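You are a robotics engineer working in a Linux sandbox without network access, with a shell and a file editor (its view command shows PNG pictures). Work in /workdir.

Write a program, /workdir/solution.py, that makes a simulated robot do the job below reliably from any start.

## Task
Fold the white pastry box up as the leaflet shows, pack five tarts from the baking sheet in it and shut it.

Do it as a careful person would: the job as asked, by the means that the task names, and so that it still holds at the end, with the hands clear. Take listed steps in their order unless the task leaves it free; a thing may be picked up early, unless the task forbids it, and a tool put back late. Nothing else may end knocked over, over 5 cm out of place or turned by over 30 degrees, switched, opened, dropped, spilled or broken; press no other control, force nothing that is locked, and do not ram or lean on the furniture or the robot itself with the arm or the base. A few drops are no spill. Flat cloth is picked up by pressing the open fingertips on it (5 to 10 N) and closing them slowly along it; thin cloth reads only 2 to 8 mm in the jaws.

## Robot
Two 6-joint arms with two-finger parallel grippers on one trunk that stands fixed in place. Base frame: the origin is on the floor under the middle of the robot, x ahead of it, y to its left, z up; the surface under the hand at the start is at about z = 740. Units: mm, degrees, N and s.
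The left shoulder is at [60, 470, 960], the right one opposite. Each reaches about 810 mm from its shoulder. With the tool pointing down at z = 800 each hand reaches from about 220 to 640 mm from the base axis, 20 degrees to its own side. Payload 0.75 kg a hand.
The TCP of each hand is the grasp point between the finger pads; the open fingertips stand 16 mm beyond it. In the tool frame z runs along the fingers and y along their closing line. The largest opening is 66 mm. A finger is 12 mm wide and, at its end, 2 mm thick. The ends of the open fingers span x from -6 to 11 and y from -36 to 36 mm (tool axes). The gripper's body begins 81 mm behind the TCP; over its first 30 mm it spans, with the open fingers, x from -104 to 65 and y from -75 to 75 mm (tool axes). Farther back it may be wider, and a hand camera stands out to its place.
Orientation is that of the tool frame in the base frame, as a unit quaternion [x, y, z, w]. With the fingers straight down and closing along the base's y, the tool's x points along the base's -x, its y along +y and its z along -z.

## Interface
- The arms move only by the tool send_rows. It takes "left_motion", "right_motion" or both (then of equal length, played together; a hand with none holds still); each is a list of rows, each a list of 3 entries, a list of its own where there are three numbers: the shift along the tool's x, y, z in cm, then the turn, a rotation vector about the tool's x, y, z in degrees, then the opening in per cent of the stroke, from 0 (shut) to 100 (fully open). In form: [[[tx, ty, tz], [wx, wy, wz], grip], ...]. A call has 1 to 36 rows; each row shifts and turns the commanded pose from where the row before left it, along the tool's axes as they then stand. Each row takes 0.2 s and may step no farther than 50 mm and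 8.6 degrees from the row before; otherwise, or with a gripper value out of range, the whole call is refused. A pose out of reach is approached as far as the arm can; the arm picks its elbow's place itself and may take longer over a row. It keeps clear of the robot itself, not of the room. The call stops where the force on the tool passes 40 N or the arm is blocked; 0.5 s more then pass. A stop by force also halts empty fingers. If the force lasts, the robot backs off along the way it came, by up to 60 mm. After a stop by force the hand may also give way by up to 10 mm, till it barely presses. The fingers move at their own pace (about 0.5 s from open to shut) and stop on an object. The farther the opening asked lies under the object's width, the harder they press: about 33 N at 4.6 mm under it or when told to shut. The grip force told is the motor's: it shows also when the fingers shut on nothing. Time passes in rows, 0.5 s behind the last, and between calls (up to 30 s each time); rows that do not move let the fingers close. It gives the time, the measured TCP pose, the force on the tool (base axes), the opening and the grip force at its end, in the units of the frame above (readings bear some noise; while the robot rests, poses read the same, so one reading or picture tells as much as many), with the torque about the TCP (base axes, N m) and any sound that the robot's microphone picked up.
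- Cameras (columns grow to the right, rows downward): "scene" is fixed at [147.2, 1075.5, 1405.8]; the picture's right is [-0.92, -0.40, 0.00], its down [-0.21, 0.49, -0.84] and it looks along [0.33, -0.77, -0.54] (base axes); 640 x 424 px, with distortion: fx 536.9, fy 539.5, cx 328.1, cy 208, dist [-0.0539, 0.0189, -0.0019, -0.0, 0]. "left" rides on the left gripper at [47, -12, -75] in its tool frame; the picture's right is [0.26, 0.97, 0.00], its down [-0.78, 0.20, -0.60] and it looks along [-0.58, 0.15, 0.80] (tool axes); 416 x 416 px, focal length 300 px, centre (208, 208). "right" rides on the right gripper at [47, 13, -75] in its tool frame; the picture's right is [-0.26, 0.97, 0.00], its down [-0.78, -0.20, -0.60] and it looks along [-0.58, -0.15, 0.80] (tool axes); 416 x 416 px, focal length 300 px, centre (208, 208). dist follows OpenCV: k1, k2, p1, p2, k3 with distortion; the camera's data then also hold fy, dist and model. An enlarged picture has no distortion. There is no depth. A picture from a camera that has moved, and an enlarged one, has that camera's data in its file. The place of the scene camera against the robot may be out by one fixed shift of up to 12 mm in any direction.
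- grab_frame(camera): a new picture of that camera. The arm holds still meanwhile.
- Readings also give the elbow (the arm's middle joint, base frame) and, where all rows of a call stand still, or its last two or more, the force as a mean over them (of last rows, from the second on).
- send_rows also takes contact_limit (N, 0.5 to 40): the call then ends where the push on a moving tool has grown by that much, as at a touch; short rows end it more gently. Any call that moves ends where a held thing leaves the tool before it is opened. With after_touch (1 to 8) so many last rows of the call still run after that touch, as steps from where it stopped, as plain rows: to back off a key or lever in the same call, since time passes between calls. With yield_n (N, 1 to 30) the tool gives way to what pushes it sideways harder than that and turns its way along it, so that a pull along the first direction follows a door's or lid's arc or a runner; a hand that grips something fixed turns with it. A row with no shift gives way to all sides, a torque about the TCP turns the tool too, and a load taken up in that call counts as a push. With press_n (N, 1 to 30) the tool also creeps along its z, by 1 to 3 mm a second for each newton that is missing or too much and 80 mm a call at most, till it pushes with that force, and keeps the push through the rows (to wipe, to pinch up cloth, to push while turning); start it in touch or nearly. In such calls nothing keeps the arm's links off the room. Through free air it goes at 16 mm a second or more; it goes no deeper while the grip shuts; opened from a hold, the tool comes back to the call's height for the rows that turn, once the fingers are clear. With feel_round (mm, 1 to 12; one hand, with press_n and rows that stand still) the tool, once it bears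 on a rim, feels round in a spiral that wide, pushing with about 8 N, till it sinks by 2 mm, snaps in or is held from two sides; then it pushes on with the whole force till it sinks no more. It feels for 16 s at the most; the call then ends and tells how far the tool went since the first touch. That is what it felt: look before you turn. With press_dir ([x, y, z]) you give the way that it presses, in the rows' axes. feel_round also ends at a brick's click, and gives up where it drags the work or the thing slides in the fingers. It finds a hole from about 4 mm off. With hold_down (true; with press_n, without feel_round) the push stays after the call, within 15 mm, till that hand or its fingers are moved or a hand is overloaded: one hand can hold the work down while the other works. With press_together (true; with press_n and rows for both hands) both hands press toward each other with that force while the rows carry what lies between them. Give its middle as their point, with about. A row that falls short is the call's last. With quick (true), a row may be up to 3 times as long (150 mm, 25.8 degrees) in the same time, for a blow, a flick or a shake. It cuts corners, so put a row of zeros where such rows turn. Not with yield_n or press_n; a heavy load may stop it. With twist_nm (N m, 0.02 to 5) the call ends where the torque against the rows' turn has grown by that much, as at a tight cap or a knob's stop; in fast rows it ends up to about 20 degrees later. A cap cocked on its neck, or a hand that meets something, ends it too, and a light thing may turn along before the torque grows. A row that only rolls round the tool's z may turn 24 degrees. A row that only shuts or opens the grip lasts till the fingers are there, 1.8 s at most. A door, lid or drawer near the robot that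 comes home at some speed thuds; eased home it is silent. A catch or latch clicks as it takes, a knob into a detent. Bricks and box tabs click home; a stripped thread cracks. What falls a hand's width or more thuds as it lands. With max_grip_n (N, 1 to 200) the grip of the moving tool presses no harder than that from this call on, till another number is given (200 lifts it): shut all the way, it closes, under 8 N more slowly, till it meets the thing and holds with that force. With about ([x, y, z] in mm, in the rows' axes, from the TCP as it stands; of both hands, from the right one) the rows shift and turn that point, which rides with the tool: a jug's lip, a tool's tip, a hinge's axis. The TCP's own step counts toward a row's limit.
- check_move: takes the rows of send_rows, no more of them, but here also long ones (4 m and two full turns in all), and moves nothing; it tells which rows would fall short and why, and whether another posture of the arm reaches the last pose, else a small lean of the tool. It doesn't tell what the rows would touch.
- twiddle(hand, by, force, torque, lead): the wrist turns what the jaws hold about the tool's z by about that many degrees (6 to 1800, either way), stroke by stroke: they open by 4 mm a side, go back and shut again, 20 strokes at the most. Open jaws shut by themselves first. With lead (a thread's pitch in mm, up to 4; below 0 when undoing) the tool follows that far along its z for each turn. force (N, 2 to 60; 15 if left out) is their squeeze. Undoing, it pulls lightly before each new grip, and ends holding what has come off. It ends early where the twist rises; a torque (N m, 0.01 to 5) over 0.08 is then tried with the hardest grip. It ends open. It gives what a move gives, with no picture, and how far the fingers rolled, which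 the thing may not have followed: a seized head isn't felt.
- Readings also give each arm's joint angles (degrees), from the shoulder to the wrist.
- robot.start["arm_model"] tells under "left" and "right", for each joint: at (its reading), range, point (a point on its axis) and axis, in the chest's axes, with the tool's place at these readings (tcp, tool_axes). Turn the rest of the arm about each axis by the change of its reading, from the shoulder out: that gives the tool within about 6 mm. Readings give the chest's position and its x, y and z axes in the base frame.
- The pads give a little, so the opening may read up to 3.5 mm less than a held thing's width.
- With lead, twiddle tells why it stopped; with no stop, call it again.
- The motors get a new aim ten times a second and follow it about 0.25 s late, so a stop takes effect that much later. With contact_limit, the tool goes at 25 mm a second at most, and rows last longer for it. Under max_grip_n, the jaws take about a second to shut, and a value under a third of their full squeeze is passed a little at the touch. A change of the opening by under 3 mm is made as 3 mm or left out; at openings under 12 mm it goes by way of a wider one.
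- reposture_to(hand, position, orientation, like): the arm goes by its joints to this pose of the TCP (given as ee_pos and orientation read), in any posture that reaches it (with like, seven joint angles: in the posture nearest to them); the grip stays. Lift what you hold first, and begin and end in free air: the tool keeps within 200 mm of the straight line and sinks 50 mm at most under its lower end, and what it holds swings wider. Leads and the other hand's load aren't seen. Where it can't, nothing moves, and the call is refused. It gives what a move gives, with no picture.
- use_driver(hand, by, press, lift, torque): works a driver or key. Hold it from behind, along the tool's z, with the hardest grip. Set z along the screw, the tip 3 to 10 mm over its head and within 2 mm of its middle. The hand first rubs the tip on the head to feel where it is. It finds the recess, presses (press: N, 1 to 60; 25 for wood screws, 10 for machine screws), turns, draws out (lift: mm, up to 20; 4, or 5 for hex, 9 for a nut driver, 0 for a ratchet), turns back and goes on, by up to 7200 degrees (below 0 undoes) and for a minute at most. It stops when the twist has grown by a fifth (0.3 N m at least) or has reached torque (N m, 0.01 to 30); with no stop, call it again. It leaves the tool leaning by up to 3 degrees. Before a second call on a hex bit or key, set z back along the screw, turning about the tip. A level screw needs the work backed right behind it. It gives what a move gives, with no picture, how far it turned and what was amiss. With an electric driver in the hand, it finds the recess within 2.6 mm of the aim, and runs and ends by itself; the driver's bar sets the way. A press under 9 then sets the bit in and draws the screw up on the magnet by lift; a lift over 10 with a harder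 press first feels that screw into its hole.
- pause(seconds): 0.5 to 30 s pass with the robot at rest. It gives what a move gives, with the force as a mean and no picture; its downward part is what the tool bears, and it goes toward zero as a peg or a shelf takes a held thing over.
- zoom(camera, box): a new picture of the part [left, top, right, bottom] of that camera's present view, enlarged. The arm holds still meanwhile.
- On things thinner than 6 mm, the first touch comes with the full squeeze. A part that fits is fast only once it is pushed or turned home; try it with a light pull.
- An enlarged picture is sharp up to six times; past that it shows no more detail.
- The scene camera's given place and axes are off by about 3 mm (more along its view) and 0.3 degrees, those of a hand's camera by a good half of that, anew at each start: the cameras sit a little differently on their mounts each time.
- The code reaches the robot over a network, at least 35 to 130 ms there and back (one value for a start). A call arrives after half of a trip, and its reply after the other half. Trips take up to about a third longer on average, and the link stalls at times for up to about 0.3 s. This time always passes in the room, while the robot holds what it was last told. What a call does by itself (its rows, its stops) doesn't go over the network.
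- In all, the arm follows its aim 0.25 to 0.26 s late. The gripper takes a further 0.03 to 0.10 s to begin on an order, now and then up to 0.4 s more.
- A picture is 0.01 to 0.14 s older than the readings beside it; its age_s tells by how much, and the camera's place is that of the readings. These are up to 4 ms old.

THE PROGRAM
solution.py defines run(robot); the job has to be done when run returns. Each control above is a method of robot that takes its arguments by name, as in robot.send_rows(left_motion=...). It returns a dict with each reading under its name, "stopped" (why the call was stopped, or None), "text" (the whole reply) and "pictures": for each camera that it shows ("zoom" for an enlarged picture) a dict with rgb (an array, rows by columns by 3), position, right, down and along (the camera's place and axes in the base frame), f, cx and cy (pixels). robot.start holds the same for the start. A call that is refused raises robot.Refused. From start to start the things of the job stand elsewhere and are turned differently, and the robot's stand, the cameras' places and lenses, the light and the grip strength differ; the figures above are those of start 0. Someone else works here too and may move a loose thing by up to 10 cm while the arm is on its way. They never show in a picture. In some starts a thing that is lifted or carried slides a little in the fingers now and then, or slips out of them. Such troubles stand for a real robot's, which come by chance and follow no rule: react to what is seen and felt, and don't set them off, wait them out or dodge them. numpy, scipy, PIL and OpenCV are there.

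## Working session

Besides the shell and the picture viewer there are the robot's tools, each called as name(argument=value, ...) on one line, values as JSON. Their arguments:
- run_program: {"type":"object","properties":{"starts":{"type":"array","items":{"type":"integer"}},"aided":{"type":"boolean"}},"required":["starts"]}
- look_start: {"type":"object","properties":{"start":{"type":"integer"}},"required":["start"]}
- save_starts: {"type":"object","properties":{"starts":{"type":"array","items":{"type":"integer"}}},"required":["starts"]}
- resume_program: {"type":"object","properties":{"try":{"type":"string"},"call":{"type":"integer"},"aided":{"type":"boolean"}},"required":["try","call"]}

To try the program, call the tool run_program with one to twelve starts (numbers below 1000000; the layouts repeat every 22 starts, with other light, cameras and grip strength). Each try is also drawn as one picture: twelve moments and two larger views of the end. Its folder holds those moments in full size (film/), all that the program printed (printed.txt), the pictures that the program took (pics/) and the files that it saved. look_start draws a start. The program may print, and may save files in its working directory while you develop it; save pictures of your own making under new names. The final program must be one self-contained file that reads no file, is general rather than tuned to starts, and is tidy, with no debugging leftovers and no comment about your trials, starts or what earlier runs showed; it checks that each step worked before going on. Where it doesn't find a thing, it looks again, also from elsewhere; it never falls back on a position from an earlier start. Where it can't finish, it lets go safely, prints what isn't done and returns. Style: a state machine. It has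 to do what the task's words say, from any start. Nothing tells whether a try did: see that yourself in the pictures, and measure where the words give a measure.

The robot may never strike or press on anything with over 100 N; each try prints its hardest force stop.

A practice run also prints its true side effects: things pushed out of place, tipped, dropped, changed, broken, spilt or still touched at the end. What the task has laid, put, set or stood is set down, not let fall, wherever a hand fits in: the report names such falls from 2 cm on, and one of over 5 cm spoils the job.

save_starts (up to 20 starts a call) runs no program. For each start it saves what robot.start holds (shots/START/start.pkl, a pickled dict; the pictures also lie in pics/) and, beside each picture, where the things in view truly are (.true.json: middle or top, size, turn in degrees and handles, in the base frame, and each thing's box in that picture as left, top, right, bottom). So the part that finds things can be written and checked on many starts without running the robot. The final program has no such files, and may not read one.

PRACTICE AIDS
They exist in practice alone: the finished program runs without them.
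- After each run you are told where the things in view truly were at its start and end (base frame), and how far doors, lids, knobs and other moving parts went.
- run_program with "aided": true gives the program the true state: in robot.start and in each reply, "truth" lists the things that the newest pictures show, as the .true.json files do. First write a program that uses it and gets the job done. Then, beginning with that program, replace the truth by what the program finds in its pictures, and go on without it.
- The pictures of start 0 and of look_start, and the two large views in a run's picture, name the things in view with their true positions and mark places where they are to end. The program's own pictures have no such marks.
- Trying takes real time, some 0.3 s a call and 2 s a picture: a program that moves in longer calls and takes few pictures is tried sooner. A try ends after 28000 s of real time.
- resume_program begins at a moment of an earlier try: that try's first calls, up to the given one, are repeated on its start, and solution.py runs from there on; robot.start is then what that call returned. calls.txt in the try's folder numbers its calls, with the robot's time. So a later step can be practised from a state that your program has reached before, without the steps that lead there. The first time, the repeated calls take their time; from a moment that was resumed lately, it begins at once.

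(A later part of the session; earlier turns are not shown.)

```bash
cd /workdir; cat src/b_vision.py; cat dev/h.py dev/calib.py dev/fold.py dev/e11.py dev/b.sh dev/sheet.py
```

```text
# ---------------------------------------------------------------- pictures

def sample(image, pixels):
    pixels = pixels.astype(np.float32)
    return cv2.remap(image, pixels[..., 0], pixels[..., 1], cv2.INTER_LINEAR, borderMode=cv2.BORDER_REPLICATE)


class View:
    """A picture, with the measures that tell how well a model's edges lie on it."""

    def __init__(self, camera, picture):
        self.camera, self.rgb = camera, picture['rgb']
        self.told = from_axes(picture['position'], picture['right'], picture['down'], picture['along'])
        self.focal = np.array([picture['f'], picture.get('fy', picture['f'])])
        self.centre = np.array([picture['cx'], picture['cy']]) - 0.5
        self.size = np.array(self.rgb.shape[1::-1])
        if 'dist' in picture:
            K = np.array([[self.focal[0], 0, self.centre[0]], [0, self.focal[1], self.centre[1]], [0, 0, 1]])
            self.rgb = cv2.undistort(self.rgb, K, np.array(picture['dist'], float))
        self.light = cv2.GaussianBlur(self.rgb[..., 0].astype(np.float32) + 12, (0, 0), 0.7)
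        smooth = cv2.GaussianBlur(np.log(self.light), (0, 0), 2.0)
        slope = np.dstack([cv2.Sobel(smooth, cv2.CV_32F, 1, 0), cv2.Sobel(smooth, cv2.CV_32F, 0, 1)]) / 8
        self.slope = slope / np.maximum(np.linalg.norm(slope, axis=2, keepdims=True), 0.03)
        self.slope[[0, -1]] = self.slope[:, [0, -1]] = 0

    def pixels(self, points):
        return points[..., :2] / np.maximum(points[..., 2:], 1) * self.focal + self.centre

    def inside(self, points, margin=3):
        pixels = self.pixels(points)
        return (points[..., 2] > 25) & (pixels > margin).all(-1) & (pixels < self.size - 1 - margin).all(-1)

    def normals(self, points, tangent, outward):
        pixels = self.pixels(points)
        along, out = self.pixels(points + tangent) - pixels, self.pixels(points + outward) - pixels
        normal = along[..., ::-1] * (1, -1) / (np.linalg.norm(along, axis=-1, keepdims=True) + 1e-9)
        return normal * np.sign((normal * out).sum(-1, keepdims=True))

    def edges(self, box, angles):
        """The model's edge samples in the picture, for the box's pose in the camera's frame."""
        panel, points, tangent, outward, cut = visible_edges(angles, inv(box)[:3, 3])
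        points, tangent, outward = apply(box, points), tangent @ box[:3, :3].T, outward @ box[:3, :3].T
        keep = self.inside(points)
        return panel[keep], points[keep], tangent[keep], outward[keep], cut[keep]

    def support(self, points, tangent, outward):
        """From 0 to 1 for each sample: how plainly the picture turns darker outward there."""
        fall = -(sample(self.slope, self.pixels(points)) * self.normals(points, tangent, outward)).sum(-1)
        return np.clip(fall, 0, 1) ** 4

    def best_move(self, box, angles, moves):
        """The one of these moves (in the camera's frame) that lays the cut edges best on the picture."""
        _, points, tangent, outward, cut = self.edges(box, angles)
        pick = np.nonzero(cut)[0][::max(1, cut.sum() // 150)]
        if not len(pick):
            return np.eye(4)
        R = moves[:, :3, :3].transpose(0, 2, 1)
        score = self.support(points[pick] @ R + moves[:, None, :3, 3], tangent[pick] @ R, outward[pick] @ R)
        return moves[score.sum(1).argmax()]

    def offsets(self, pixels, normal, cut, reach):
        """How far along each normal the picture's edge lies, and how much that counts."""
        steps = np.arange(-reach - 1, reach + 1.01, 0.5)
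        line = pixels[:, None] + steps[:, None] * normal[:, None]
        profile = sum(sample(self.light, line + k * normal[:, None, ::-1] * (1, -1)) for k in (-1.5, 0, 1.5))
        fall = (profile[:, :-2] - profile[:, 2:]) / profile.max(1, keepdims=True)
        fall, steps = np.where(cut[:, None], fall, np.abs(fall)), steps[2:-2]
        before, here, after = fall[:, :-2], fall[:, 1:-1], fall[:, 2:]
        merit = ((here >= before) & (here > after)) * np.minimum(here, 0.12) * np.exp(-0.7 * (steps / reach) ** 2)
        best = np.arange(len(pixels)), merit.argmax(1)
        a, b, c = before[best], here[best], after[best]
        offset = steps[best[1]] + np.clip(0.25 * (a - c) / np.minimum(a - 2 * b + c, -1e-6), -0.5, 0.5)
        return offset, np.clip((b - 0.015) / 0.06, 0, 1) * (merit[best] > 0) * np.where(cut, 1, 0.3)

    def fit(self, box, angles, prior_box, prior_angles, prior_information):
        """Pull the model's edges onto the picture's. Gives pose, angles, their information and the matches."""
        for reach in (9, 6, 6, 4, 3, 3, 2.5):
            panel, points, tangent, outward, cut = self.edges(box, angles)
            if len(panel) < 10:
                return None
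            normal = self.normals(points, tangent, outward)
            offset, weight = self.offsets(self.pixels(points), normal, cut, reach)
            pull = normal * self.focal / points[:, 2:]
            pull = np.c_[pull, -(pull * points[:, :2]).sum(1) / points[:, 2]]
            frames = box @ panel_frames(angles)
            axes = np.einsum('kij,kj->ki', frames[:, :3, :3], AXES)
            pivots = np.einsum('kij,kj->ki', frames[:, :3, :3], PIVOTS) + frames[:, :3, 3]
            swing = np.einsum('ni,nki->nk', pull, np.cross(axes, points[:, None] - pivots)) * CARRIED[panel]
            J = np.c_[pull, np.cross(points, pull), np.radians(swing)]
            strayed = np.r_[to_twist(box @ inv(prior_box)), angles - prior_angles]
            step = np.zeros(J.shape[1])
            for k in (2, 4, 6, 8):
                trust = J.T * weight / (1 + ((offset - J @ step) / max(0.6, reach / k)) ** 2) ** 2
                step = np.linalg.solve(trust @ J + prior_information, trust @ offset - prior_information @ strayed)
            box, angles = from_twist(step) @ box, angles + step[6:]
        matched = (np.abs(offset - J @ step) < 1.2) & (weight > 0.2)
        return Fit(box, angles, trust @ J, panel, self.pixels(points), matched)

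    def from_above(self, camera, height, low, high, cell):
        """The picture laid on a level plane (rows along y, columns along x), and where it has data."""
        x, y = np.meshgrid(np.arange(low[0], high[0], cell), np.arange(low[1], high[1], cell))
        points = apply(inv(camera), np.dstack([x, y, np.full(x.shape, height)]))
        return sample(self.rgb, self.pixels(points)).astype(np.float32), self.inside(points)


class Fit:
    def __init__(self, box, angles, information, panel, pixels, matched):
        self.box, self.angles, self.information = box, angles, information
        self.panel, self.pixels, self.matched = panel, pixels, matched

    def count(self, name):
        return int(self.matched[self.panel == INDEX[name]].sum())


def find_blank(view, camera):
    """The flat blank's x, y and heading anywhere on the table, with the share of its outline that shows."""
    low, high, cell, radius = np.array([-150, -650]), np.array([1050, 950]), 4.0, 80
    top, seen = view.from_above(camera, TABLE + 2 * HALF_CARD, low, high, cell)
    top = cv2.GaussianBlur(top, (0, 0), 0.8) + 8
    greenness = np.log(top[..., 1] ** 2 / (top[..., 0] * top[..., 2]))
    green = (seen & (greenness > 0.3)).astype(np.float32)
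    pale = (seen & (greenness < 0.3) & (top[..., 0] > 1.3 * np.median(top[..., 0][green > 0]))).astype(np.float32)
    shape = MASKS.max(0)
    best = (-np.inf,)
    for heading in range(-180, 180, 3):
        A = rz(heading)[:2, :2] / cell
        body = cv2.warpAffine(shape, np.c_[A, radius - A @ MASK_ORIGIN], (2 * radius + 1,) * 2)
        near = np.ones((7, 7), np.uint8)
        inner, outer = np.float32(body - cv2.erode(body, near)), np.float32(cv2.dilate(body, near) - body)
        score = cv2.filter2D(pale - green, -1, inner - outer + 0.15 * body, borderType=cv2.BORDER_CONSTANT)
        score /= (inner + outer + 0.15 * body).sum()
        row, col = np.unravel_index(score.argmax(), score.shape)
        best = max(best, (float(score[row, col]), low[0] + col * cell, low[1] + row * cell, heading))
    return best[1:], best[0]


# ---------------------------------------------------------------- what is known

class Belief:
    """A Kalman filter over the errors of arms and cameras, the box's pose and its creases' angles."""
    OFFSETS = {'left': slice(0, 6), 'right': slice(15, 21)}
    BASE = {'left': slice(6, 9), 'right': slice(21, 24)}
    MOUNT = {'left': slice(9, 15), 'right': slice(24, 30), 'scene': slice(30, 36)}
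    BOX, ANGLES = slice(36, 42), slice(42, 42 + len(PANELS))
    VIEW_NOISE = np.r_[[0.3] * 3, np.radians([0.07] * 3), [0.3] * len(PANELS)]

    def __init__(self, start):
        chest = np.array(start['chest position'])
        self.arms = {hand: Kinematics(start['arm_model'][hand], chest) for hand in HANDS}
        self.mounts = {hand: inv(self.arms[hand].tcp) @ View(hand, start['pictures'][hand]).told for hand in HANDS}
        arm = np.r_[np.radians([1, 1, 1, 2, 3, 3]), [4] * 3, [1.7] * 3, np.radians([0.2] * 3)]
        spread = np.r_[arm, arm, [8] * 3, np.radians([0.35] * 3), 1, 1, 0.05, 0.01, 0.01, 1, [0.01] * len(PANELS)]
        self.x, self.P = np.zeros(len(spread)), np.diag(spread ** 2)
        self.x[self.BOX][2] = TABLE + HALF_CARD

    def tool_pose(self, hand, q, x=None):
        x = self.x if x is None else x
        return pose(x[self.BASE[hand]]) @ self.arms[hand].forward(q + x[self.OFFSETS[hand]])

    def joints_for(self, hand, goal, near):
        offsets = self.x[self.OFFSETS[hand]]
        q, miss = self.arms[hand].inverse(pose(-self.x[self.BASE[hand]]) @ goal, near + offsets)
        return q - offsets, miss

    def camera_pose(self, view, q, x=None):
        x = self.x if x is None else x
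        mounted = view.told if q is None else self.tool_pose(view.camera, q, x) @ self.mounts[view.camera]
        return mounted @ from_twist(x[self.MOUNT[view.camera]])

    def box_pose(self, x=None):
        b = (self.x if x is None else x)[self.BOX]
        return pose(b[:3], rz(b[5]) @ ry(b[4]) @ rx(b[3]))

    @property
    def angles(self):
        return self.x[self.ANGLES]

    def angle(self, name):
        return self.angles[INDEX[name]]

    def _reset(self, i, value, spread):
        self.x[i], self.P[i], self.P[:, i] = value, 0, 0
        self.P[i, i] = spread ** 2

    def expect_box(self, x, y, heading, mm, degrees):
        for k, value, spread in ((0, x, mm), (1, y, mm), (5, heading, degrees)):
            self._reset(self.BOX.start + k, value, spread)

    def doubt_box(self, mm, degrees):
        for k, spread in ((0, mm), (1, mm), (5, degrees)):
            self.P[self.BOX.start + k, self.BOX.start + k] += spread ** 2

    def expect_angle(self, name, value, spread):
        self._reset(self.ANGLES.start + INDEX[name], value, spread)

    def _seen_box(self, view, q, x):
        return inv(self.camera_pose(view, q, x)) @ self.box_pose(x)

    def _sensitivity(self, view, q, x):
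        back = inv(self._seen_box(view, q, x))
        H = np.zeros((6 + len(PANELS), len(x)))
        H[6:, self.ANGLES] = np.eye(len(PANELS))
        for i, nudge in enumerate(np.eye(len(x))[:self.ANGLES.start] * 1e-5):
            H[:6, i] = to_twist(self._seen_box(view, q, x + nudge) @ back) / 1e-5
        return H

    def _search_turn(self, view, box, span):
        steps = np.arange(-span, span + 0.01, 0.7)
        turns = rot(np.radians([(a, b, c) for a in steps for b in steps for c in steps[::3]]))
        wrist = np.array([0, 0, -60.0])
        moves = np.array([pose(wrist - R @ wrist, R) for R in turns])
        return view.best_move(box, self.angles, moves) @ box

    def _search_place(self, view, box, mm, degrees):
        cell = max(1.5, mm / 14)
        shifts, turns = np.arange(-mm, mm + 0.01, cell), np.arange(-degrees, degrees + 0.01, cell / 2)
        moves = np.array([pose(turn=rz(turn)) for turn in turns])[:, None].repeat(len(shifts) ** 2, 1)
        moves[:, :, :2, 3] = np.dstack(np.meshgrid(shifts, shifts)).reshape(-1, 2)
        return view.best_move(box, self.angles, box @ moves.reshape(-1, 4, 4) @ inv(box)) @ box

    def _search_angle(self, view, box, angles, i, span):
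        best = (0, angles[i])
        for value in self.angles[i] + np.arange(-span, span + 0.01, 2.0):
            trial = angles.copy()
            trial[i] = value
            panel, points, tangent, outward, cut = view.edges(box, trial)
            own = cut & CARRIED[panel, i]
            if own.sum() > 3:
                support = view.support(points[None, own], tangent[None, own], outward[None, own])
                best = max(best, ((support - 0.15).sum() - ((value - self.angles[i]) / span) ** 2, value))
        angles[i] = best[1]

    def measure(self, view, q):
        """Fit the box to a picture, searching first along whatever is in doubt."""
        prior = self._seen_box(view, q, self.x)
        H = self._sensitivity(view, q, self.x)
        S = H @ self.P @ H.T + np.diag(self.VIEW_NOISE ** 2)
        spread = np.sqrt(np.diag(self.P))
        box, angles = prior, self.angles.copy()
        tilt = np.degrees(np.sqrt(np.diag(H[3:6, :36] @ self.P[:36, :36] @ H[3:6, :36].T))).max()
        if tilt > 1.2:
            box = self._search_turn(view, box, 8.4)
        elif spread[self.BOX][:2].max() > 3.5:
            box = self._search_place(view, box, 2 * spread[self.BOX][:2].max(), 2 * spread[self.BOX][5])
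        for i in np.nonzero(spread[self.ANGLES] > 4)[0]:
            self._search_angle(view, box, angles, i, 2 * spread[self.ANGLES][i])
        return view.fit(box, angles, prior, self.angles.copy(), np.linalg.inv(S))

    def absorb(self, view, q, fit):
        """Take a fit into the filter."""
        x = self.x
        for _ in range(2):
            H = self._sensitivity(view, q, x)
            S = H @ self.P @ H.T + np.diag(self.VIEW_NOISE ** 2)
            gain = self.P @ H.T @ np.linalg.inv(S)
            surprise = np.r_[to_twist(fit.box @ inv(self._seen_box(view, q, x))), fit.angles - x[self.ANGLES]]
            x = self.x + gain @ (surprise + H @ (x - self.x))
        P = self.P - gain @ (S - np.linalg.inv(np.linalg.inv(S) + fit.information)) @ gain.T
        self.x, self.P = x, (P + P.T) / 2


# ---- dev harness
import pickle, time, os, glob, traceback
np.set_printoptions(precision=1,suppress=True,linewidth=220)
def log(*a):
    with open('log.txt','a') as f: print(*a,file=f)
class Counted:
    def __init__(s,r): s.r=r; s.n=0; s.start=r.start; s.Refused=r.Refused; s.truth={}
    def __getattr__(s,k):
        def f(**kw):
            out=getattr(s.r,k)(**kw); s.n+=1
            if out.get('pictures') and 'truth' in out: s.truth=out['truth']
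            snd=[l for l in out.get('text','').split('\n') if not l.startswith(('left_','right_','clock','chest','taken','stops so far')) and 'allow a turn' not in l]
            if snd and k not in('zoom','grab_frame'): log('   >>',s.n,str(snd)[:230])
            return out
        return f
def tstr(g):
    o=[]
    for t in g.robot.truth:
        n=t['name'].replace('white pastry box','').strip()
        if not n: o.append(f"box{t['centre']},{t['yaw']+90},tilt{t['tilt']}")
        elif 'now' in t and abs(t['now'])>.6: o.append(f"{n}={t['now']:.0f}")
    return ' '.join(o)
def bstr(g):
    b=g.belief
    return f"box{b.x[b.BOX][[0,1,5]]} "+' '.join(f'{n}={b.angle(n):.0f}' for n in PANELS if abs(b.angle(n))>.6)
_measure=Belief.measure; NPIC=[0]
def measure(s,view,q):
    f=_measure(s,view,q); NPIC[0]+=1
    im=cv2.resize(view.rgb,None,fx=1.5,fy=1.5)
    if f:
        for p,ok in zip(f.pixels,f.matched): cv2.circle(im,tuple(int(v) for v in (p+.5)*1.5),1,(0,0,255) if ok else (255,0,0),-1)
    cv2.imwrite(f'fit{NPIC[0]:03d}_{view.camera}.jpg',im[...,::-1])
    return f
Belief.measure=measure
def mark(g,name):
    r=g.robot; g.robot=None; rep=g.reply; g.reply=None
    pickle.dump({k:(v.__dict__ if k=='belief' else v) for k,v in g.__dict__.items()}|{'n':r.n},open(f'mark_{name}.pkl','wb')) if 0 else None
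    b=g.belief
    pickle.dump(dict(n=r.n,x=b.x,P=b.P,mounts=b.mounts,kin={h:k.__dict__ for h,k in b.arms.items()},arms={h:{k:v for k,v in a.__dict__.items() if k!='kinematics'} for h,a in g.arms.items()},extra={k:v for k,v in g.__dict__.items() if k not in('robot','belief','arms','reply')}),open(f'mark_{name}.pkl','wb'))
    g.robot=r; g.reply=rep; log(f'MARK {name} call {r.n} clock {rep["clock"]}')
def restore(robot,run,name):
    d=pickle.load(open(glob.glob(f'/workdir/runs/{run}*/mark_{name}.pkl')[0],'rb'))
    g=Rig.__new__(Rig); g.robot=Counted(robot); g.robot.n=d['n']; g.reply=robot.start; b=g.belief=Belief.__new__(Belief)
    b.x,b.P,b.mounts,b.arms=d['x'],d['P'],d['mounts'],{}; g.arms={}
    for h in HANDS:
        k=b.arms[h]=Kinematics.__new__(Kinematics); k.__dict__=d['kin'][h]; g.arms[h]=Arm(k); g.arms[h].__dict__.update(d['arms'][h])
    g.__dict__.update(d['extra'])
    return g
def snap(g,pt=(0,0,0),w=60,tag=''):
    v=View('scene',SCENE[0]) if SCENE else g.view('scene')[0]
    c=v.pixels(apply(inv(g.belief.camera_pose(v,None))@g.belief.box_pose(),pt)); c=np.clip(c,(w,w*.66),(640-w,424-w*.66))
    p=g.robot.zoom(camera='scene',box=[int(c[0]-w),int(c[1]-w*.66),int(c[0]+w),int(c[1]+w*.66)])['pictures']['zoom']
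    im=(255*(p['rgb']/255)**.7).astype(np.uint8); NPIC[0]+=1; cv2.putText(im,f'{NPIC[0]} {tag}',(5,20),0,.6,(255,255,0),2)
    cv2.imwrite(f'snap{NPIC[0]:03d}.jpg',im[...,::-1]); log('  snap',NPIC[0],tag,tstr(g))
SCENE=[]
def state(g,h,tag='',off=(TIP_X,0,TIP_Z)):
    Bi=inv(g.belief.box_pose())
    log(tag,h,'goal',apply(Bi@g.bound_for(h),off),'at',apply(Bi@g.at(h),off),'lag',np.degrees(g.arms[h].goal-g.arms[h].q),'F',np.array(g.reply.get(h+'_mean force',g.reply[h+'_wrist_force'])),'gap',g.arms[h].gap,'n',g.robot.n)
def hsnap(g,cam,pt,w=50,tag=''):
    v,q=g.view(cam)
    c=v.pixels(apply(inv(g.belief.camera_pose(v,q))@g.belief.box_pose(),pt)); c=np.clip(c,(w,w*.66),(416-w,416-w*.66))
    p=g.robot.zoom(camera=cam,box=[int(c[0]-w),int(c[1]-w*.66),int(c[0]+w),int(c[1]+w*.66)])['pictures']['zoom']
    im=(255*(p['rgb']/255)**.6).astype(np.uint8); NPIC[0]+=1; cv2.putText(im,f'{NPIC[0]} {tag}',(5,20),0,.6,(255,255,0),2)
    cv2.imwrite(f'snap{NPIC[0]:03d}.jpg',im[...,::-1]); log('  snap',NPIC[0],tag,tstr(g))
def cs(a): return np.cos(np.radians(a)),np.sin(np.radians(a))
def tr(g,tag=''):
    r=g.robot.grab_frame(camera='scene'); log('   ',tag,'t',r.get('clock'),tstr(g))
PARK={'left':pose([300,400,980],tool(-20)),'right':pose([330,-250,980],tool(20))}
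def calib(g,hands=('left','right')):
    b=g.belief; v=View('scene',g.robot.start['pictures']['scene']); p,sc=find_blank(v,v.told)
    b.expect_box(*p,8,3); b.absorb(v,None,b.measure(v,None))
    v=View('left',g.robot.start['pictures']['left']); f=b.measure(v,g.arms['left'].q)
    if f and f.matched.sum()>40: b.absorb(v,g.arms['left'].q,f)
    g.swing('right',PARK['right']); g.swing('left',g.viewpoint('left',tool(-20),apply(b.box_pose(),(0,0,0)),300))
    for h,views in (('left',[(-20,0,0,(0,0),300),(20,20,180,(-40,40),220),(-60,10,-60,(120,-40),230),(-100,15,-100,(0,-60),230),(30,20,-90,(-20,-20),250),(0,0,0,(0,-60),170)]),
                    ('right',[(70,20,70,(0,-40),280),(20,30,70,(40,-80),220),(130,30,70,(-30,-60),230),(60,10,60,(-40,-120),200)])):
        if h not in hands: continue
        for yaw,lean,tw,t,d in views:
            T=g.viewpoint(h,tool(yaw,lean,tw),apply(b.box_pose(),(*t,0)),d)
            try: g.move(h,T,mm=42,degrees=7.5)
            except Trouble as e: log(e); continue
            f=g.look(h); log(h,'err',g.at(h)[:3,3]-T[:3,3],f and (int(f.matched.sum()),len(f.matched)),np.degrees(b.x[b.OFFSETS[h]]),b.x[b.BASE[h]],b.x[b.MOUNT[h]][:3],bstr(g))
        if h=='right': g.move(h,PARK[h])
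    log(tstr(g))
TN={'sideL':'left side','sideR':'right side','wingL':'left lid wing','wingR':'right lid wing','earFL':'left front ear','earFR':'right front ear','earBL':'left back ear','earBR':'right back ear','front':'front wall','top':'wall top','inner':'inner wall','back':'back wall','lid':'lid','flap':'lid flap'}
def truth_angle(g,name):
    return ([t['now'] for t in g.robot.truth if t['name']=='white pastry box '+TN[name]]+[None])[0]
def where(g,f,tag,names):
    T=inv(f.frame)@g.at('left'); gap=g.arms['left'].gap; g.robot.grab_frame(camera='left')
    log(' ',tag,'A',apply(T,(TIP_X,-f.flip*(gap/2+2.5),16)),'B',apply(T,(TIP_X,f.flip*gap/2,16)),'gap',gap,'grip',g.reply['left_grip_force'],'F',np.array(g.reply['left_wrist_force']).round(),[truth_angle(g,n) for n in names])
def relook(g,f,name,expect,spread):
    b=g.belief; b.doubt_box(3,1.5); b.expect_angle(name,expect,spread); fit=g.look('left'); log(bstr(g),fit and fit.count(name),'|',tstr(g))
def lift(g,f,names,most=22,hold=1):
    spot=f.spot(0,most); way=f.way(0,120,-spot[1]); g0=way[0][2]; P=f.PRESS; top=way[-1]
    S=lambda w,**k: f.stop(spot,90,w[1],w[2],P,pull=3,opening=w[2]-10,**k)
    g.move('left',f.stop(spot,90,-2.3,66,up=60),f.stop(spot,90,-2.3,66,up=8),max_grip_n=200); g.settle('left')
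    g.move('left',f.stop(spot,90,-2.3,66),f.stop(spot,90,-2.3,66,P),mm=4)
    g.move('left',*[f.stop(spot,90,-2.3,g0-1,P,pull=1.5,opening=g0-10)]*4,max_grip_n=8); 
    g.move('left',S(way[1],moment=120),S(way[1],moment=120)); where(g,f,'6deg',names)
    g.move('left',S(way[1],moment=120),*[S(w,moment=250) for w in way[1:]],max_grip_n=14); g.wait(hold); where(g,f,f'top{top[0]:.0f}',names)
    g.move('left',f.stop(spot,90,top[1]-6,66,4),f.stop(spot,90,top[1]-12,66,up=15),f.stop(spot,90,0,66,up=75),max_grip_n=200)
    return top[0]
def over(g,f,names,a0,end,most=35,hold=6):
    spot=f.spot(a0,most); way=f.way(a0,end,-spot[1]); P=f.PRESS-2; top=way[-1]
    g.move('left',f.stop(spot,90,0,66,up=60),f.stop(spot,90,0,66,up=8)); g.settle('left')
    g.move('left',f.stop(spot,90,0,66),f.stop(spot,90,0,66,P),mm=4)
    st=[f.stop(spot,90,w[1],w[2],P,moment=min(200,5*(w[0]-a0))) for w in way]; k=len(st)//2
    g.move('left',*st[:k],max_grip_n=22); where(g,f,f'half{way[k-1][0]:.0f}',names)
    g.move('left',*st[k:]); g.wait(hold); where(g,f,f'top{top[0]:.0f},{top[1]:.0f},{top[2]:.0f}',names)
    g.move('left',f.stop(spot,90,top[1]-10,45,P-4),f.stop(spot,90,10,66,3),f.stop(spot,90,5,66,up=75),max_grip_n=200)
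    return top[0]
def ear(g,name,flip,hold=6):
    f=Ear(g.belief.box_pose(),name,flip); names=[name,'side'+name[4]]; S=f.SWEEP
    g.move('left',f.at(*S[0],up=75),f.at(*S[0],up=8)); g.settle('left')
    g.move('left',f.at(*S[0]),f.at(*S[0],press=12),mm=4); where(g,f,'down',names)
    g.move('left',*[f.at(*s,press=12) for s in S[1:3]],max_grip_n=15); where(g,f,'mid',names)
    g.move('left',*[f.at(*s,press=12) for s in S[3:]]); g.wait(hold); where(g,f,'top',names)
    g.move('left',f.at(40,30,press=10),f.at(20,60,press=4),f.at(20,60,up=75),max_grip_n=200)
    g.belief.expect_angle('side'+name[4],g.belief.angle('side'+name[4]),3); relook(g,f,name,75,12)
def panel(g,name,along,L,flip,end,names=None,**k):
    names=names or [name]; b=g.belief; log('=====',name)
    for i in range(4):
        f=Crease(b.box_pose(),name,along,L,flip,**k); a=b.angle(name)
        top=lift(g,f,names) if a<8 else over(g,f,names,a,end)
        relook(g,f,name,top*.5,15)
        if top>end-2: break
def slow(g,name,flip,grip,pull,P=14,along=0,L=45,inc=2,n=4,phi0=-2.3):
    b=g.belief; f=Crease(b.box_pose(),name,along,L,flip); spot=f.spot(0,22); g0=f.way(0,10,-spot[1])[0][2]; O=g0-14
    def S(a,**k):
        r=f.edge(a)-(spot[1],1.5); return f.stop(spot,90,bearing(r)+(phi0+2.7)*(a<1),np.linalg.norm(r)-3.5,P,pull=pull,opening=O,moment=min(a,13)*30,**k)
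    g.move('left',f.stop(spot,90,phi0,66,up=60),f.stop(spot,90,phi0,66,up=8),max_grip_n=200); g.settle('left')
    g.move('left',f.stop(spot,90,phi0,66),f.stop(spot,90,phi0,66,P),mm=4)
    g.move('left',*[f.stop(spot,90,phi0,g0-1,P,pull=1.5,opening=O)]*4,max_grip_n=7); o=[]
    def rec():
        T=inv(f.frame)@g.at('left'); gap=g.arms['left'].gap; g.robot.grab_frame(camera='left'); A=apply(T,(TIP_X,-flip*(gap/2+2.5),16)); B=apply(T,(TIP_X,flip*gap/2,16)); a=truth_angle(g,name)
        o.append(f'[{a} {gap:.1f} g{g.reply["left_grip_force"]:.0f} A{A[1]:.0f},{A[2]:.1f} B{np.degrees(np.arctan2(B[2]+1.5,B[1])):.0f}]'); return a
    rec(); g.move('left',S(2),S(4)); rec(); g.move('left',S(4),S(4),max_grip_n=grip); rec()
    for a in np.arange(4+inc,33,inc):
        g.move('left',*[S(x) for x in np.linspace(a-inc,a,n+1)[1:]])
        if rec()<2: break
    log(name,f'g{grip} pull{pull} P{P}',*o)
    s=S(a); g.move('left',Stop(s.place,O),Stop(pose((0,0,4))@s.place,66),f.stop(spot,90,0,66,up=75),max_grip_n=200)
    relook(g,f,name,5,6)
def run(robot):
    g=restore(robot,'023_start2','cal')
    try:
        slow(g,'sideR',-1,14,3); slow(g,'sideL',1,11,0); slow(g,'wingL',1,16,3,P=17,along=190,L=36.7); slow(g,'wingR',-1,10,3,along=175,L=36.7)
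    except Exception: log(traceback.format_exc()[-300:])
#!/bin/bash
cd /workdir; cat src/[a-d]_* dev/h.py dev/calib.py $(for f in "$@"; do echo dev/$f.py; done) > solution.py; python -m py_compile solution.py
import sys,glob,cv2,numpy as np
# sheet.py run pattern cols width [indices]
d=sorted(glob.glob(f'runs/{sys.argv[1]}*'))[-1]; fs=sorted(glob.glob(f'{d}/{sys.argv[2]}*.jpg'),key=lambda f:int(''.join(c for c in f.split('/')[-1] if c.isdigit()))); c=int(sys.argv[3]); w=int(sys.argv[4])
if len(sys.argv)>5:
    keep=[int(x) for x in sys.argv[5:]]; fs=[f for f in fs if int(''.join(c for c in f.split('/')[-1] if c.isdigit())) in keep]
ims=[cv2.imread(f) for f in fs]; ims=[cv2.resize(i,(w,int(i.shape[0]*w/i.shape[1])),interpolation=cv2.INTER_AREA) for i in ims]; h=max(i.shape[0] for i in ims)
W=np.zeros((h*((len(ims)+c-1)//c),w*c,3),np.uint8)
for k,(i,f) in enumerate(zip(ims,fs)):
    if 'fit' in f.split('/')[-1]: cv2.putText(i,f.split('/')[-1][3:-4],(5,15),0,.5,(0,255,255),1)
    W[k//c*h:k//c*h+i.shape[0],k%c*w:k%c*w+w]=i
cv2.imwrite('dev/v.png',W)
```

View /workdir/start0/pics/000_scene.png

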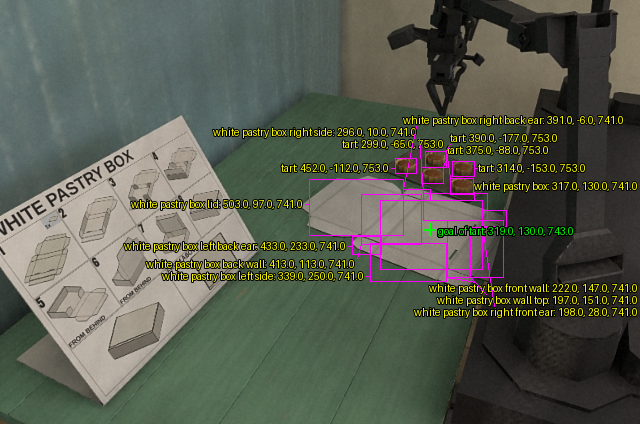

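```bash
cd /workdir; ls dev pics runs | head -120; ls runs/024*/; cat runs/024*/log.txt | cut -c1-900
```

```text
dev:
a1.py
a2.py
a3.py
a4.py
a5.py
a6.py
a7.py
b.sh
cal1.pkl
calib.py
dry.py
e1.py
e10.py
e11.py
e2.py
e3.py
e4.py
e5.py
e6.py
e7.py
e8.py
e9.py
fold.py
geo.py
h.py
k0.py
lay.pkl
lay.py
lay2.py
leaf.png
m0.png
m1.png
mont.py
sheet.py
stitch.py
top.png
top.py
top_raw.png
v.png
v0.py

pics:

runs:
002_start0
003_start5
004_start1
005_start1
006_start1
007_start1
008_start2
009_start12
010_start12
011_start12
012_start12
013_start12
014_start12
015_start12
016_start0
016_start12
016_start5
017_start12
017_start19
017_start2
017_start4
018_start12
018_start19
018_start2
018_start4
019_start12
020_start12
021_start12
022_start12
023_start19
023_start2
024_start2
calls.txt
film
film.png
fit001_left.jpg
fit002_left.jpg
fit003_left.jpg
log.txt
pics
printed.txt
solution.py
sideR g14 pull3 P14 [0.6 56.7 g4 A-17,0.8 B0] [3.1 54.2 g5 A-18,0.9 B3] [1.8 48.7 g4 A-16,0.8 B4] [3.4 48.7 g4 A-16,0.9 B6] [5.1 48.7 g4 A-16,0.5 B8] [0.5 47.2 g0 A-17,0.7 B10]
box[382.2 245.4   0.5] sideR=1 27 | box[387.0, 252.0, 741.0],1.0,tilt0
sideL g11 pull0 P14 [0.0 60.3 g9 A-18,1.2 B0] [3.3 60.3 g9 A-18,0.9 B4] [3.4 60.3 g9 A-18,0.9 B4] [5.5 60.3 g9 A-18,0.8 B6] [7.2 60.1 g10 A-18,0.7 B7] [9.1 60.1 g9 A-18,0.8 B9] [11.1 59.8 g9 A-18,0.7 B11] [12.4 59.6 g10 A-18,0.9 B13] [0.1 47.9 g0 A-15,1.0 B17]
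box[385.  244.3   0.1] sideL=2 sideR=1 32 | box[387.0, 251.0, 741.0],0.0,tilt0
wingL g16 pull3 P17 [0.3 53.5 g9 A-23,1.4 B2] [2.4 53.5 g8 A-23,1.3 B4] [2.8 53.3 g16 A-23,1.2 B4] [4.1 53.3 g16 A-23,1.3 B6] [6.1 53.1 g16 A-23,1.2 B8] [8.1 53.1 g15 A-23,1.3 B10] [9.6 52.9 g14 A-23,1.0 B12] [11.3 52.7 g14 A-23,1.0 B14] [13.1 52.5 g14 A-23,0.8 B16] [14.7 52.5 g17 A-24,0.9 B18] [15.9 52.3 g16 A-23,0.9 B19] [17.8 52.1 g15 A-23,1.0 B21] [3.9 46.4 g0 A-23,1.1 B25] [3.9 41.4 g0 A-23,1.0 B30] [3.9 41.2 g0 A-23,1.1 B32] [3.9 41.2 g0 A-23,1.0 B34] [3.9 41.2 g0 A-23,0.9 B36]
box[383.6 242.4  -0.8] sideL=2 sideR=1 wingL=2 31 | box[385.0, 248.0, 742.0],-1.0,tilt0 left lid wing=4
.play({hand: self.plan(hand, stops, mm, degrees)}, **options)
                     ~~~~~~~~~^^^^^^^^^^^^^^^^^^^^^^^^^^
  File "solution.py", line 590, in plan
    raise Trouble(f'the {hand} hand does not reach {step[:3, 3].round()}')
<run_path>.Trouble: the left hand does not reach [559. 131. 818.]
```

View /workdir/dev/leaf.png

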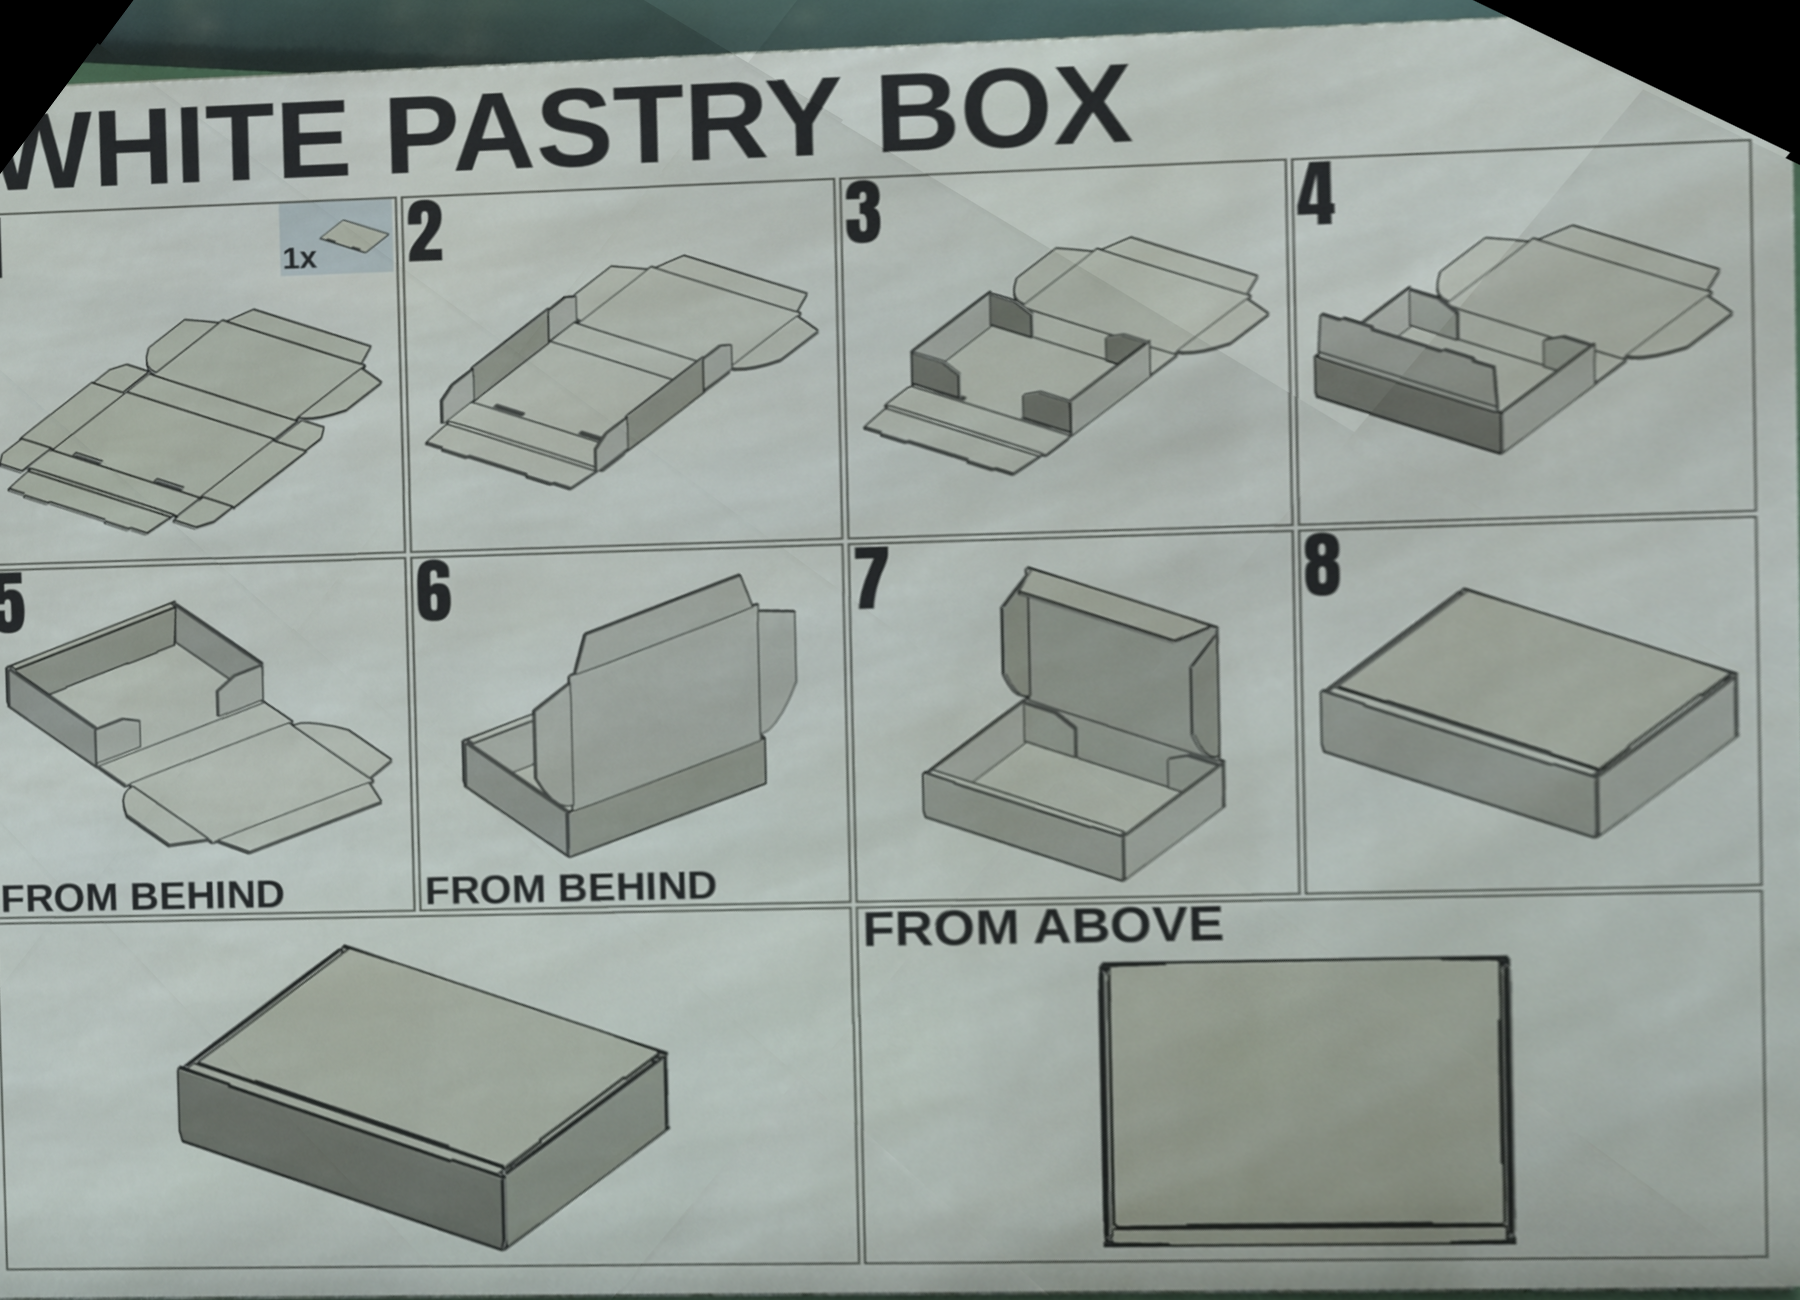

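```bash
cd /workdir; cat dev/e5.py dev/e6.py dev/e7.py dev/e8.py | cut -c1-260; python - <<'E'
import json
d=json.load(open('/workdir/shots/12/pics/000_scene.true.json')) if 0 else None
import glob
f=glob.glob('/workdir/shots/12/**/*.true.json',recursive=True); print(f)
d=json.load(open([x for x in f if 'scene' in x][0]))
for t in (d if isinstance(d,list) else d.get('things',d)): print(str(t)[:260])
E
```

```text
def cs(a): return np.cos(np.radians(a)),np.sin(np.radians(a))
def run(robot):
    g=restore(robot,'010','hold'); b=g.belief
    def tip(p,R,y=0,F=(0,0,0),o=None):
        B=b.box_pose(); return Stop(B@pose(np.array(p)-R@np.array([TIP_X,y,TIP_Z]),R),B[:3,:3]@np.array(F,float),o)
    R=tool(0,50,-90); o=(TIP_X,34,TIP_Z)
    g.move('left',tip((0,158,80),R,34),tip((0,158,15),R,34));  state(g,'left','',o)
    g.move('left',tip((0,156,-1),R,34),tip((0,156,-1),R,34,(0,0,-3)),mm=3); state(g,'left','',o)
    g.move('left',tip((0,143,-1),R,34,(0,-5,-3)),mm=2); state(g,'left','',o)
    g.move('left',tip((0,141,-1),R,34,(0,-7,0)),mm=2); state(g,'left','',o); snap(g,(0,120,0),tag='push')
    def arc(a,r,f=0): c,s=cs(a); return tip((0,99+r*c,r*s),R,34,(0,-f*c,-f*s))
    for lo,hi in ((3,12),(15,28),(31,44),(47,56)):
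        g.move('left',*[arc(a,42,7) for a in range(lo,hi,4)],mm=4); state(g,'left',hi,o); snap(g,(0,120,0),tag=hi)
    g.move('left',arc(55,58),tip((0,165,30),R,34),tip((0,160,5),R,34),mm=8); snap(g,(0,120,0),tag='free')
    for top in (90,120,135):
        g.move('left',tip((0,135,7),R,34),*[arc(a-5,30) for a in range(30,top+1,5)],mm=6); state(g,'left',top,o); snap(g,(0,120,0),tag=top)
        g.move('left',*[arc(a,30) for a in range(top,25,-10)],tip((0,150,10),R,34),mm=8); snap(g,(0,120,0),tag='free')
        if top==90: mark(g,'w60')
    g.robot.pause(seconds=15); snap(g,(0,120,0),tag='later'); mark(g,'w')
def run(robot):
    g=restore(robot,'014','w70'); b=g.belief
    def tip(p,R,y=0,F=(0,0,0),o=None):
        B=b.box_pose(); return Stop(B@pose(np.array(p)-R@np.array([TIP_X,y,TIP_Z]),R),B[:3,:3]@np.array(F,float),o)
    R=tool(0,50,-90); o=(TIP_X,34,TIP_Z)
    def arc(a,r,f=0): c,s=cs(a); return tip((0,99+r*c,r*s),R,34,(0,-f*c,-f*s))
    for top,wait in ((110,0),(110,10),(110,20),(110,60),(110,120)):
        g.move('left',*[arc(a-3,30) for a in range(20,top+1,10)],mm=8); tr(g,top)
        while wait: g.robot.pause(seconds=min(30,wait)); wait-=min(30,wait); tr(g,'wait')
        g.move('left',arc(60,30),arc(20,36),mm=20); tr(g,'free')
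    g.robot.pause(seconds=30); tr(g,'later'); mark(g,'w')
def run(robot):
    g=Rig(Counted(robot)); b=g.belief; rng=np.random.default_rng(1); D=[]
    for h,s in (('left',1),('right',-1)):
        T=pose([330,s*250,950],tool(0)); a=g.arms[h]
        r=g.robot.reposture_to(hand=h,position=T[:3,3].tolist(),orientation=Rotation.from_matrix(T[:3,:3]).as_quat().tolist())
        g.read(r); a.aim=T; a.goal=a.kinematics.inverse(T,a.q)[0]; a.led=a.goal.copy(); log(r['text'])
    _row=Arm.row_to
    for a in g.arms.values(): a.hist=[]
    def row_to(s,q,p,o):
        r=_row(s,q,p,o); s.hist.append(s.led+s.SAG+s.slack*s.DRAG); return r
    Arm.row_to=row_to
    def rec(kind):
        D.append({h:dict(kind=kind,goal=a.goal.copy(),q=a.q.copy(),hist=np.array(a.hist),F=g.reply[h+'_wrist_force'],clock=g.reply['clock']) for h,a in g.arms.items()})
        for a in g.arms.values(): a.hist=[]
        pickle.dump((D,{h:a.kinematics.__dict__ for h,a in g.arms.items()}),open('d.pkl','wb'))
    for i in range(14):
        plans={}; Ts={}
        for h,s in (('left',1),('right',-1)):
            while h not in plans:
                T=pose([rng.uniform(280,430),s*rng.uniform(170,260),rng.uniform(850,920)],tool(rng.uniform(-60,60),rng.uniform(0,45),-s*rng.uniform(0,110)))
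                try: plans[h]=g.plan(h,[T],40,7.5); Ts[h]=T
                except Trouble: pass
        g.play(plans); rec('far')
        for k in range(3):
            g.play({h:g.plan(h,[pose(rng.normal(0,(6,3,1.5)[k],3))@g.bound_for(h)],5,2) for h in HANDS}); rec(k)
def run(robot):
    g=Rig(Counted(robot)); b=g.belief
    try:
        calib(g,('left',)); mark(g,'cal')
        k=int(b.x[b.BOX][1]>300)
        for name,mode in (('sideR',('pos',7)[k]),('sideL',(10,'pos')[k])):
            side=-1 if name=='sideR' else 1
            log('=====',name,mode)
            f=Fold(g,name,0,45,side); nudge(g,f,mode)
            b.doubt_box(3,1.5); b.expect_angle(name,15,12); g.look('left'); log(bstr(g),'|',tstr(g))
            a=b.angle(name)
            if a>8:
                f=Fold(g,name,0,45,side); fold_over(g,f,a,138)
                b.doubt_box(3,1.5); b.expect_angle(name,75,12); g.look('left'); log(bstr(g),'|',tstr(g))
            mark(g,name)
    except Exception: log(traceback.format_exc()[-600:])
['/workdir/shots/12/pics/000_scene.true.json', '/workdir/shots/12/pics/000_right.true.json', '/workdir/shots/12/pics/000_left.true.json']
{'name': 'white pastry box', 'centre': [340.0, 175.0, 741.0], 'size': [198.0, 148.0, 3.0], 'yaw': -84.0, 'tilt': 0, 'foot_top_z': [740.0, 743.0], 'box': [347, 182, 411, 245]}
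{'name': 'tart', 'centre': [380.0, -123.0, 753.0], 'size': [54.0, 54.0, 18.0], 'yaw': -108.0, 'tilt': 0, 'foot_top_z': [744.0, 762.0], 'box': [387, 135, 403, 149]}
{'name': 'white pastry box inside', 'top': [342.0, 176.0, 743.0], 'size': [171.0, 111.0], 'yaw': -84.0}
{'name': 'tart', 'centre': [440.0, -69.0, 753.0], 'size': [54.0, 54.0, 18.0], 'yaw': 172.0, 'tilt': 0, 'foot_top_z': [744.0, 762.0], 'box': [365, 141, 381, 155]}
{'name': 'tart', 'centre': [464.0, -156.0, 753.0], 'size': [54.0, 54.0, 18.0], 'yaw': -148.0, 'tilt': 0, 'foot_top_z': [744.0, 762.0], 'box': [368, 124, 382, 138]}
{'name': 'tart', 'centre': [523.0, -102.0, 753.0], 'size': [54.0, 54.0, 18.0], 'yaw': 132.0, 'tilt': 0, 'foot_top_z': [744.0, 762.0], 'box': [348, 135, 357, 143]}
{'name': 'tart', 'centre': [404.0, -209.0, 753.0], 'size': [54.0, 54.0, 18.0], 'yaw': -68.0, 'tilt': 0, 'foot_top_z': [744.0, 762.0], 'box': [387, 120, 403, 133]}
{'name': 'white pastry box back wall', 'centre': [437.0, 185.0, 741.0], 'moves': 'turns', 'axis': [0.1, -1.0, 0.0], 'pivot': [414.0, 183.0, 741.0], 'now': -0.0, 'shut_open': [90.0, 0.0], 'box': [330, 180, 362, 233]}
{'name': 'white pastry box left back ear', 'centre': [424.0, 306.0, 741.0], 'handles': [[444.0, 298.0, 741.0]], 'moves': 'turns', 'axis': [0.1, -1.0, 0.0], 'pivot': [399.0, 304.0, 741.0], 'now': 0.0, 'shut_open': [90.0, 0.0], 'box': [326, 229, 348, 245]}
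{'name': 'white pastry box lid', 'centre': [528.0, 194.0, 741.0], 'moves': 'turns', 'axis': [0.1, -1.0, 0.0], 'pivot': [459.0, 187.0, 741.0], 'now': -0.0, 'shut_open': [90.0, 0.0], 'box': [283, 172, 348, 228]}
{'name': 'white pastry box left side', 'centre': [329.0, 296.0, 741.0], 'moves': 'turns', 'axis': [1.0, 0.1, 0.0], 'pivot': [331.0, 274.0, 741.0], 'now': 0.0, 'shut_open': [90.0, 0.0], 'box': [343, 232, 400, 257]}
{'name': 'white pastry box right back ear', 'centre': [448.0, 64.0, 741.0], 'handles': [[466.0, 70.0, 741.0]], 'moves': 'turns', 'axis': [0.1, -1.0, 0.0], 'pivot': [422.0, 61.0, 741.0], 'now': 0.0, 'shut_open': [90.0, 0.0], 'box': [347, 171, 366, 182]}
{'name': 'white pastry box left lid wing', 'centre': [520.0, 305.0, 741.0], 'handles': [[529.0, 318.0, 741.0]], 'moves': 'turns', 'axis': [1.0, 0.1, 0.0], 'pivot': [519.0, 288.0, 741.0], 'now': 0.0, 'shut_open': [90.0, 0.0], 'box': [285, 217, 328, 234]}
{'name': 'white pastry box right side', 'centre': [352.0, 54.0, 741.0], 'moves': 'turns', 'axis': [-1.0, -0.1, 0.0], 'pivot': [350.0, 77.0, 741.0], 'now': 0.0, 'shut_open': [90.0, 0.0], 'box': [364, 173, 413, 192]}
{'name': 'white pastry box front wall', 'centre': [244.0, 166.0, 741.0], 'moves': 'turns', 'axis': [-0.1, 1.0, 0.0], 'pivot': [267.0, 168.0, 741.0], 'now': -0.0, 'shut_open': [90.0, 0.0], 'box': [401, 192, 427, 248]}
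{'name': 'white pastry box right lid wing', 'centre': [541.0, 83.0, 741.0], 'handles': [[553.0, 72.0, 741.0]], 'moves': 'turns', 'axis': [-1.0, -0.1, 0.0], 'pivot': [537.0, 100.0, 741.0], 'now': 0.0, 'shut_open': [90.0, 0.0], 'box': [306, 166, 345, 181]}
```

```bash
cd /workdir; cat dev/lay.py dev/lay2.py | cut -c1-240; python - <<'E'
import json,glob
d=json.load(open('/workdir/shots/12/pics/000_scene.true.json'))
for t in (d if isinstance(d,list) else d.get('things',d))[14:]: print(str(t)[:300])
E
```

```text
import json,glob,numpy as np,cv2,pickle
exec(open('src/a_geometry.py').read())
L={}
for s in range(20):
    th={}
    for f in glob.glob(f'shots/{s}/**/*.true.json',recursive=True):
        d=json.load(open(f)); d=d if isinstance(d,list) else d.get('things',d)
        for t in d: th.setdefault(t['name']+(str(t['centre']) if t['name']=='tart' else ''),t)
    L[s]=th
pickle.dump(L,open('dev/lay.pkl','wb'))
print(L[0].keys()); print([v for k,v in L[0].items() if 'box' not in k][:8])
import pickle,numpy as np,cv2
exec(open('src/a_geometry.py').read())
L=pickle.load(open('dev/lay.pkl','rb'))
W=np.full((4*400,5*330,3),255,np.uint8)
for s,th in L.items():
    def px(p): p=np.array(p); return np.int32(np.c_[s%5*330+(650-p[:,1])*.3, s//5*400+(950-p[:,0])*.3+60])
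    b=th.get('white pastry box'); 
    if not b: print(s,'no box',list(th)); continue
    B=pose(b['centre'],rz(b['yaw']+90))
    for p in PANELS.values(): cv2.polylines(W,[px(apply(B,np.c_[p[3],np.zeros(len(p[3]))]))],True,(0,0,0))
    T=[t['centre'] for t in th.values() if t['name']=='tart']
    for c in px(T) if T else []: cv2.circle(W,tuple(int(v) for v in c),8,(0,0,200))
    for t in th.values():
        if 'box' not in t['name'] and t['name']!='tart':
            w,h=t['size'][:2]; cv2.polylines(W,[px(apply(pose(t['centre'],rz(t['yaw'])),[(w/2,h/2,0),(-w/2,h/2,0),(-w/2,-h/2,0),(w/2,-h/2,0)]))],True,(200,0,0))
    cv2.polylines(W,[px([(190,-450),(190,650),(865,650),(865,-450)])],True,(0,160,0))
    for y in (470,-470): cv2.ellipse(W,tuple(int(v) for v in px([(60,y)])[0]),(180,180),0,270 if y>0 else 180,360 if y>0 else 270,(200,200,200))
    cv2.putText(W,str(s),(s%5*330+10,s//5*400+50),0,1,(0,0,0))
    print(s,b['centre'][:2],b['yaw']+90,len(T),[(t['name'],t['centre'][:2],t['yaw']) for t in th.values() if 'box' not in t['name'] and t['name']!='tart'], np.mean(T,0)[:2].round() if T else '')
cv2.imwrite('dev/v.png',W)
{'name': 'white pastry box front wall', 'centre': [244.0, 166.0, 741.0], 'moves': 'turns', 'axis': [-0.1, 1.0, 0.0], 'pivot': [267.0, 168.0, 741.0], 'now': -0.0, 'shut_open': [90.0, 0.0], 'box': [401, 192, 427, 248]}
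{'name': 'white pastry box right lid wing', 'centre': [541.0, 83.0, 741.0], 'handles': [[553.0, 72.0, 741.0]], 'moves': 'turns', 'axis': [-1.0, -0.1, 0.0], 'pivot': [537.0, 100.0, 741.0], 'now': 0.0, 'shut_open': [90.0, 0.0], 'box': [306, 166, 345, 181]}
```

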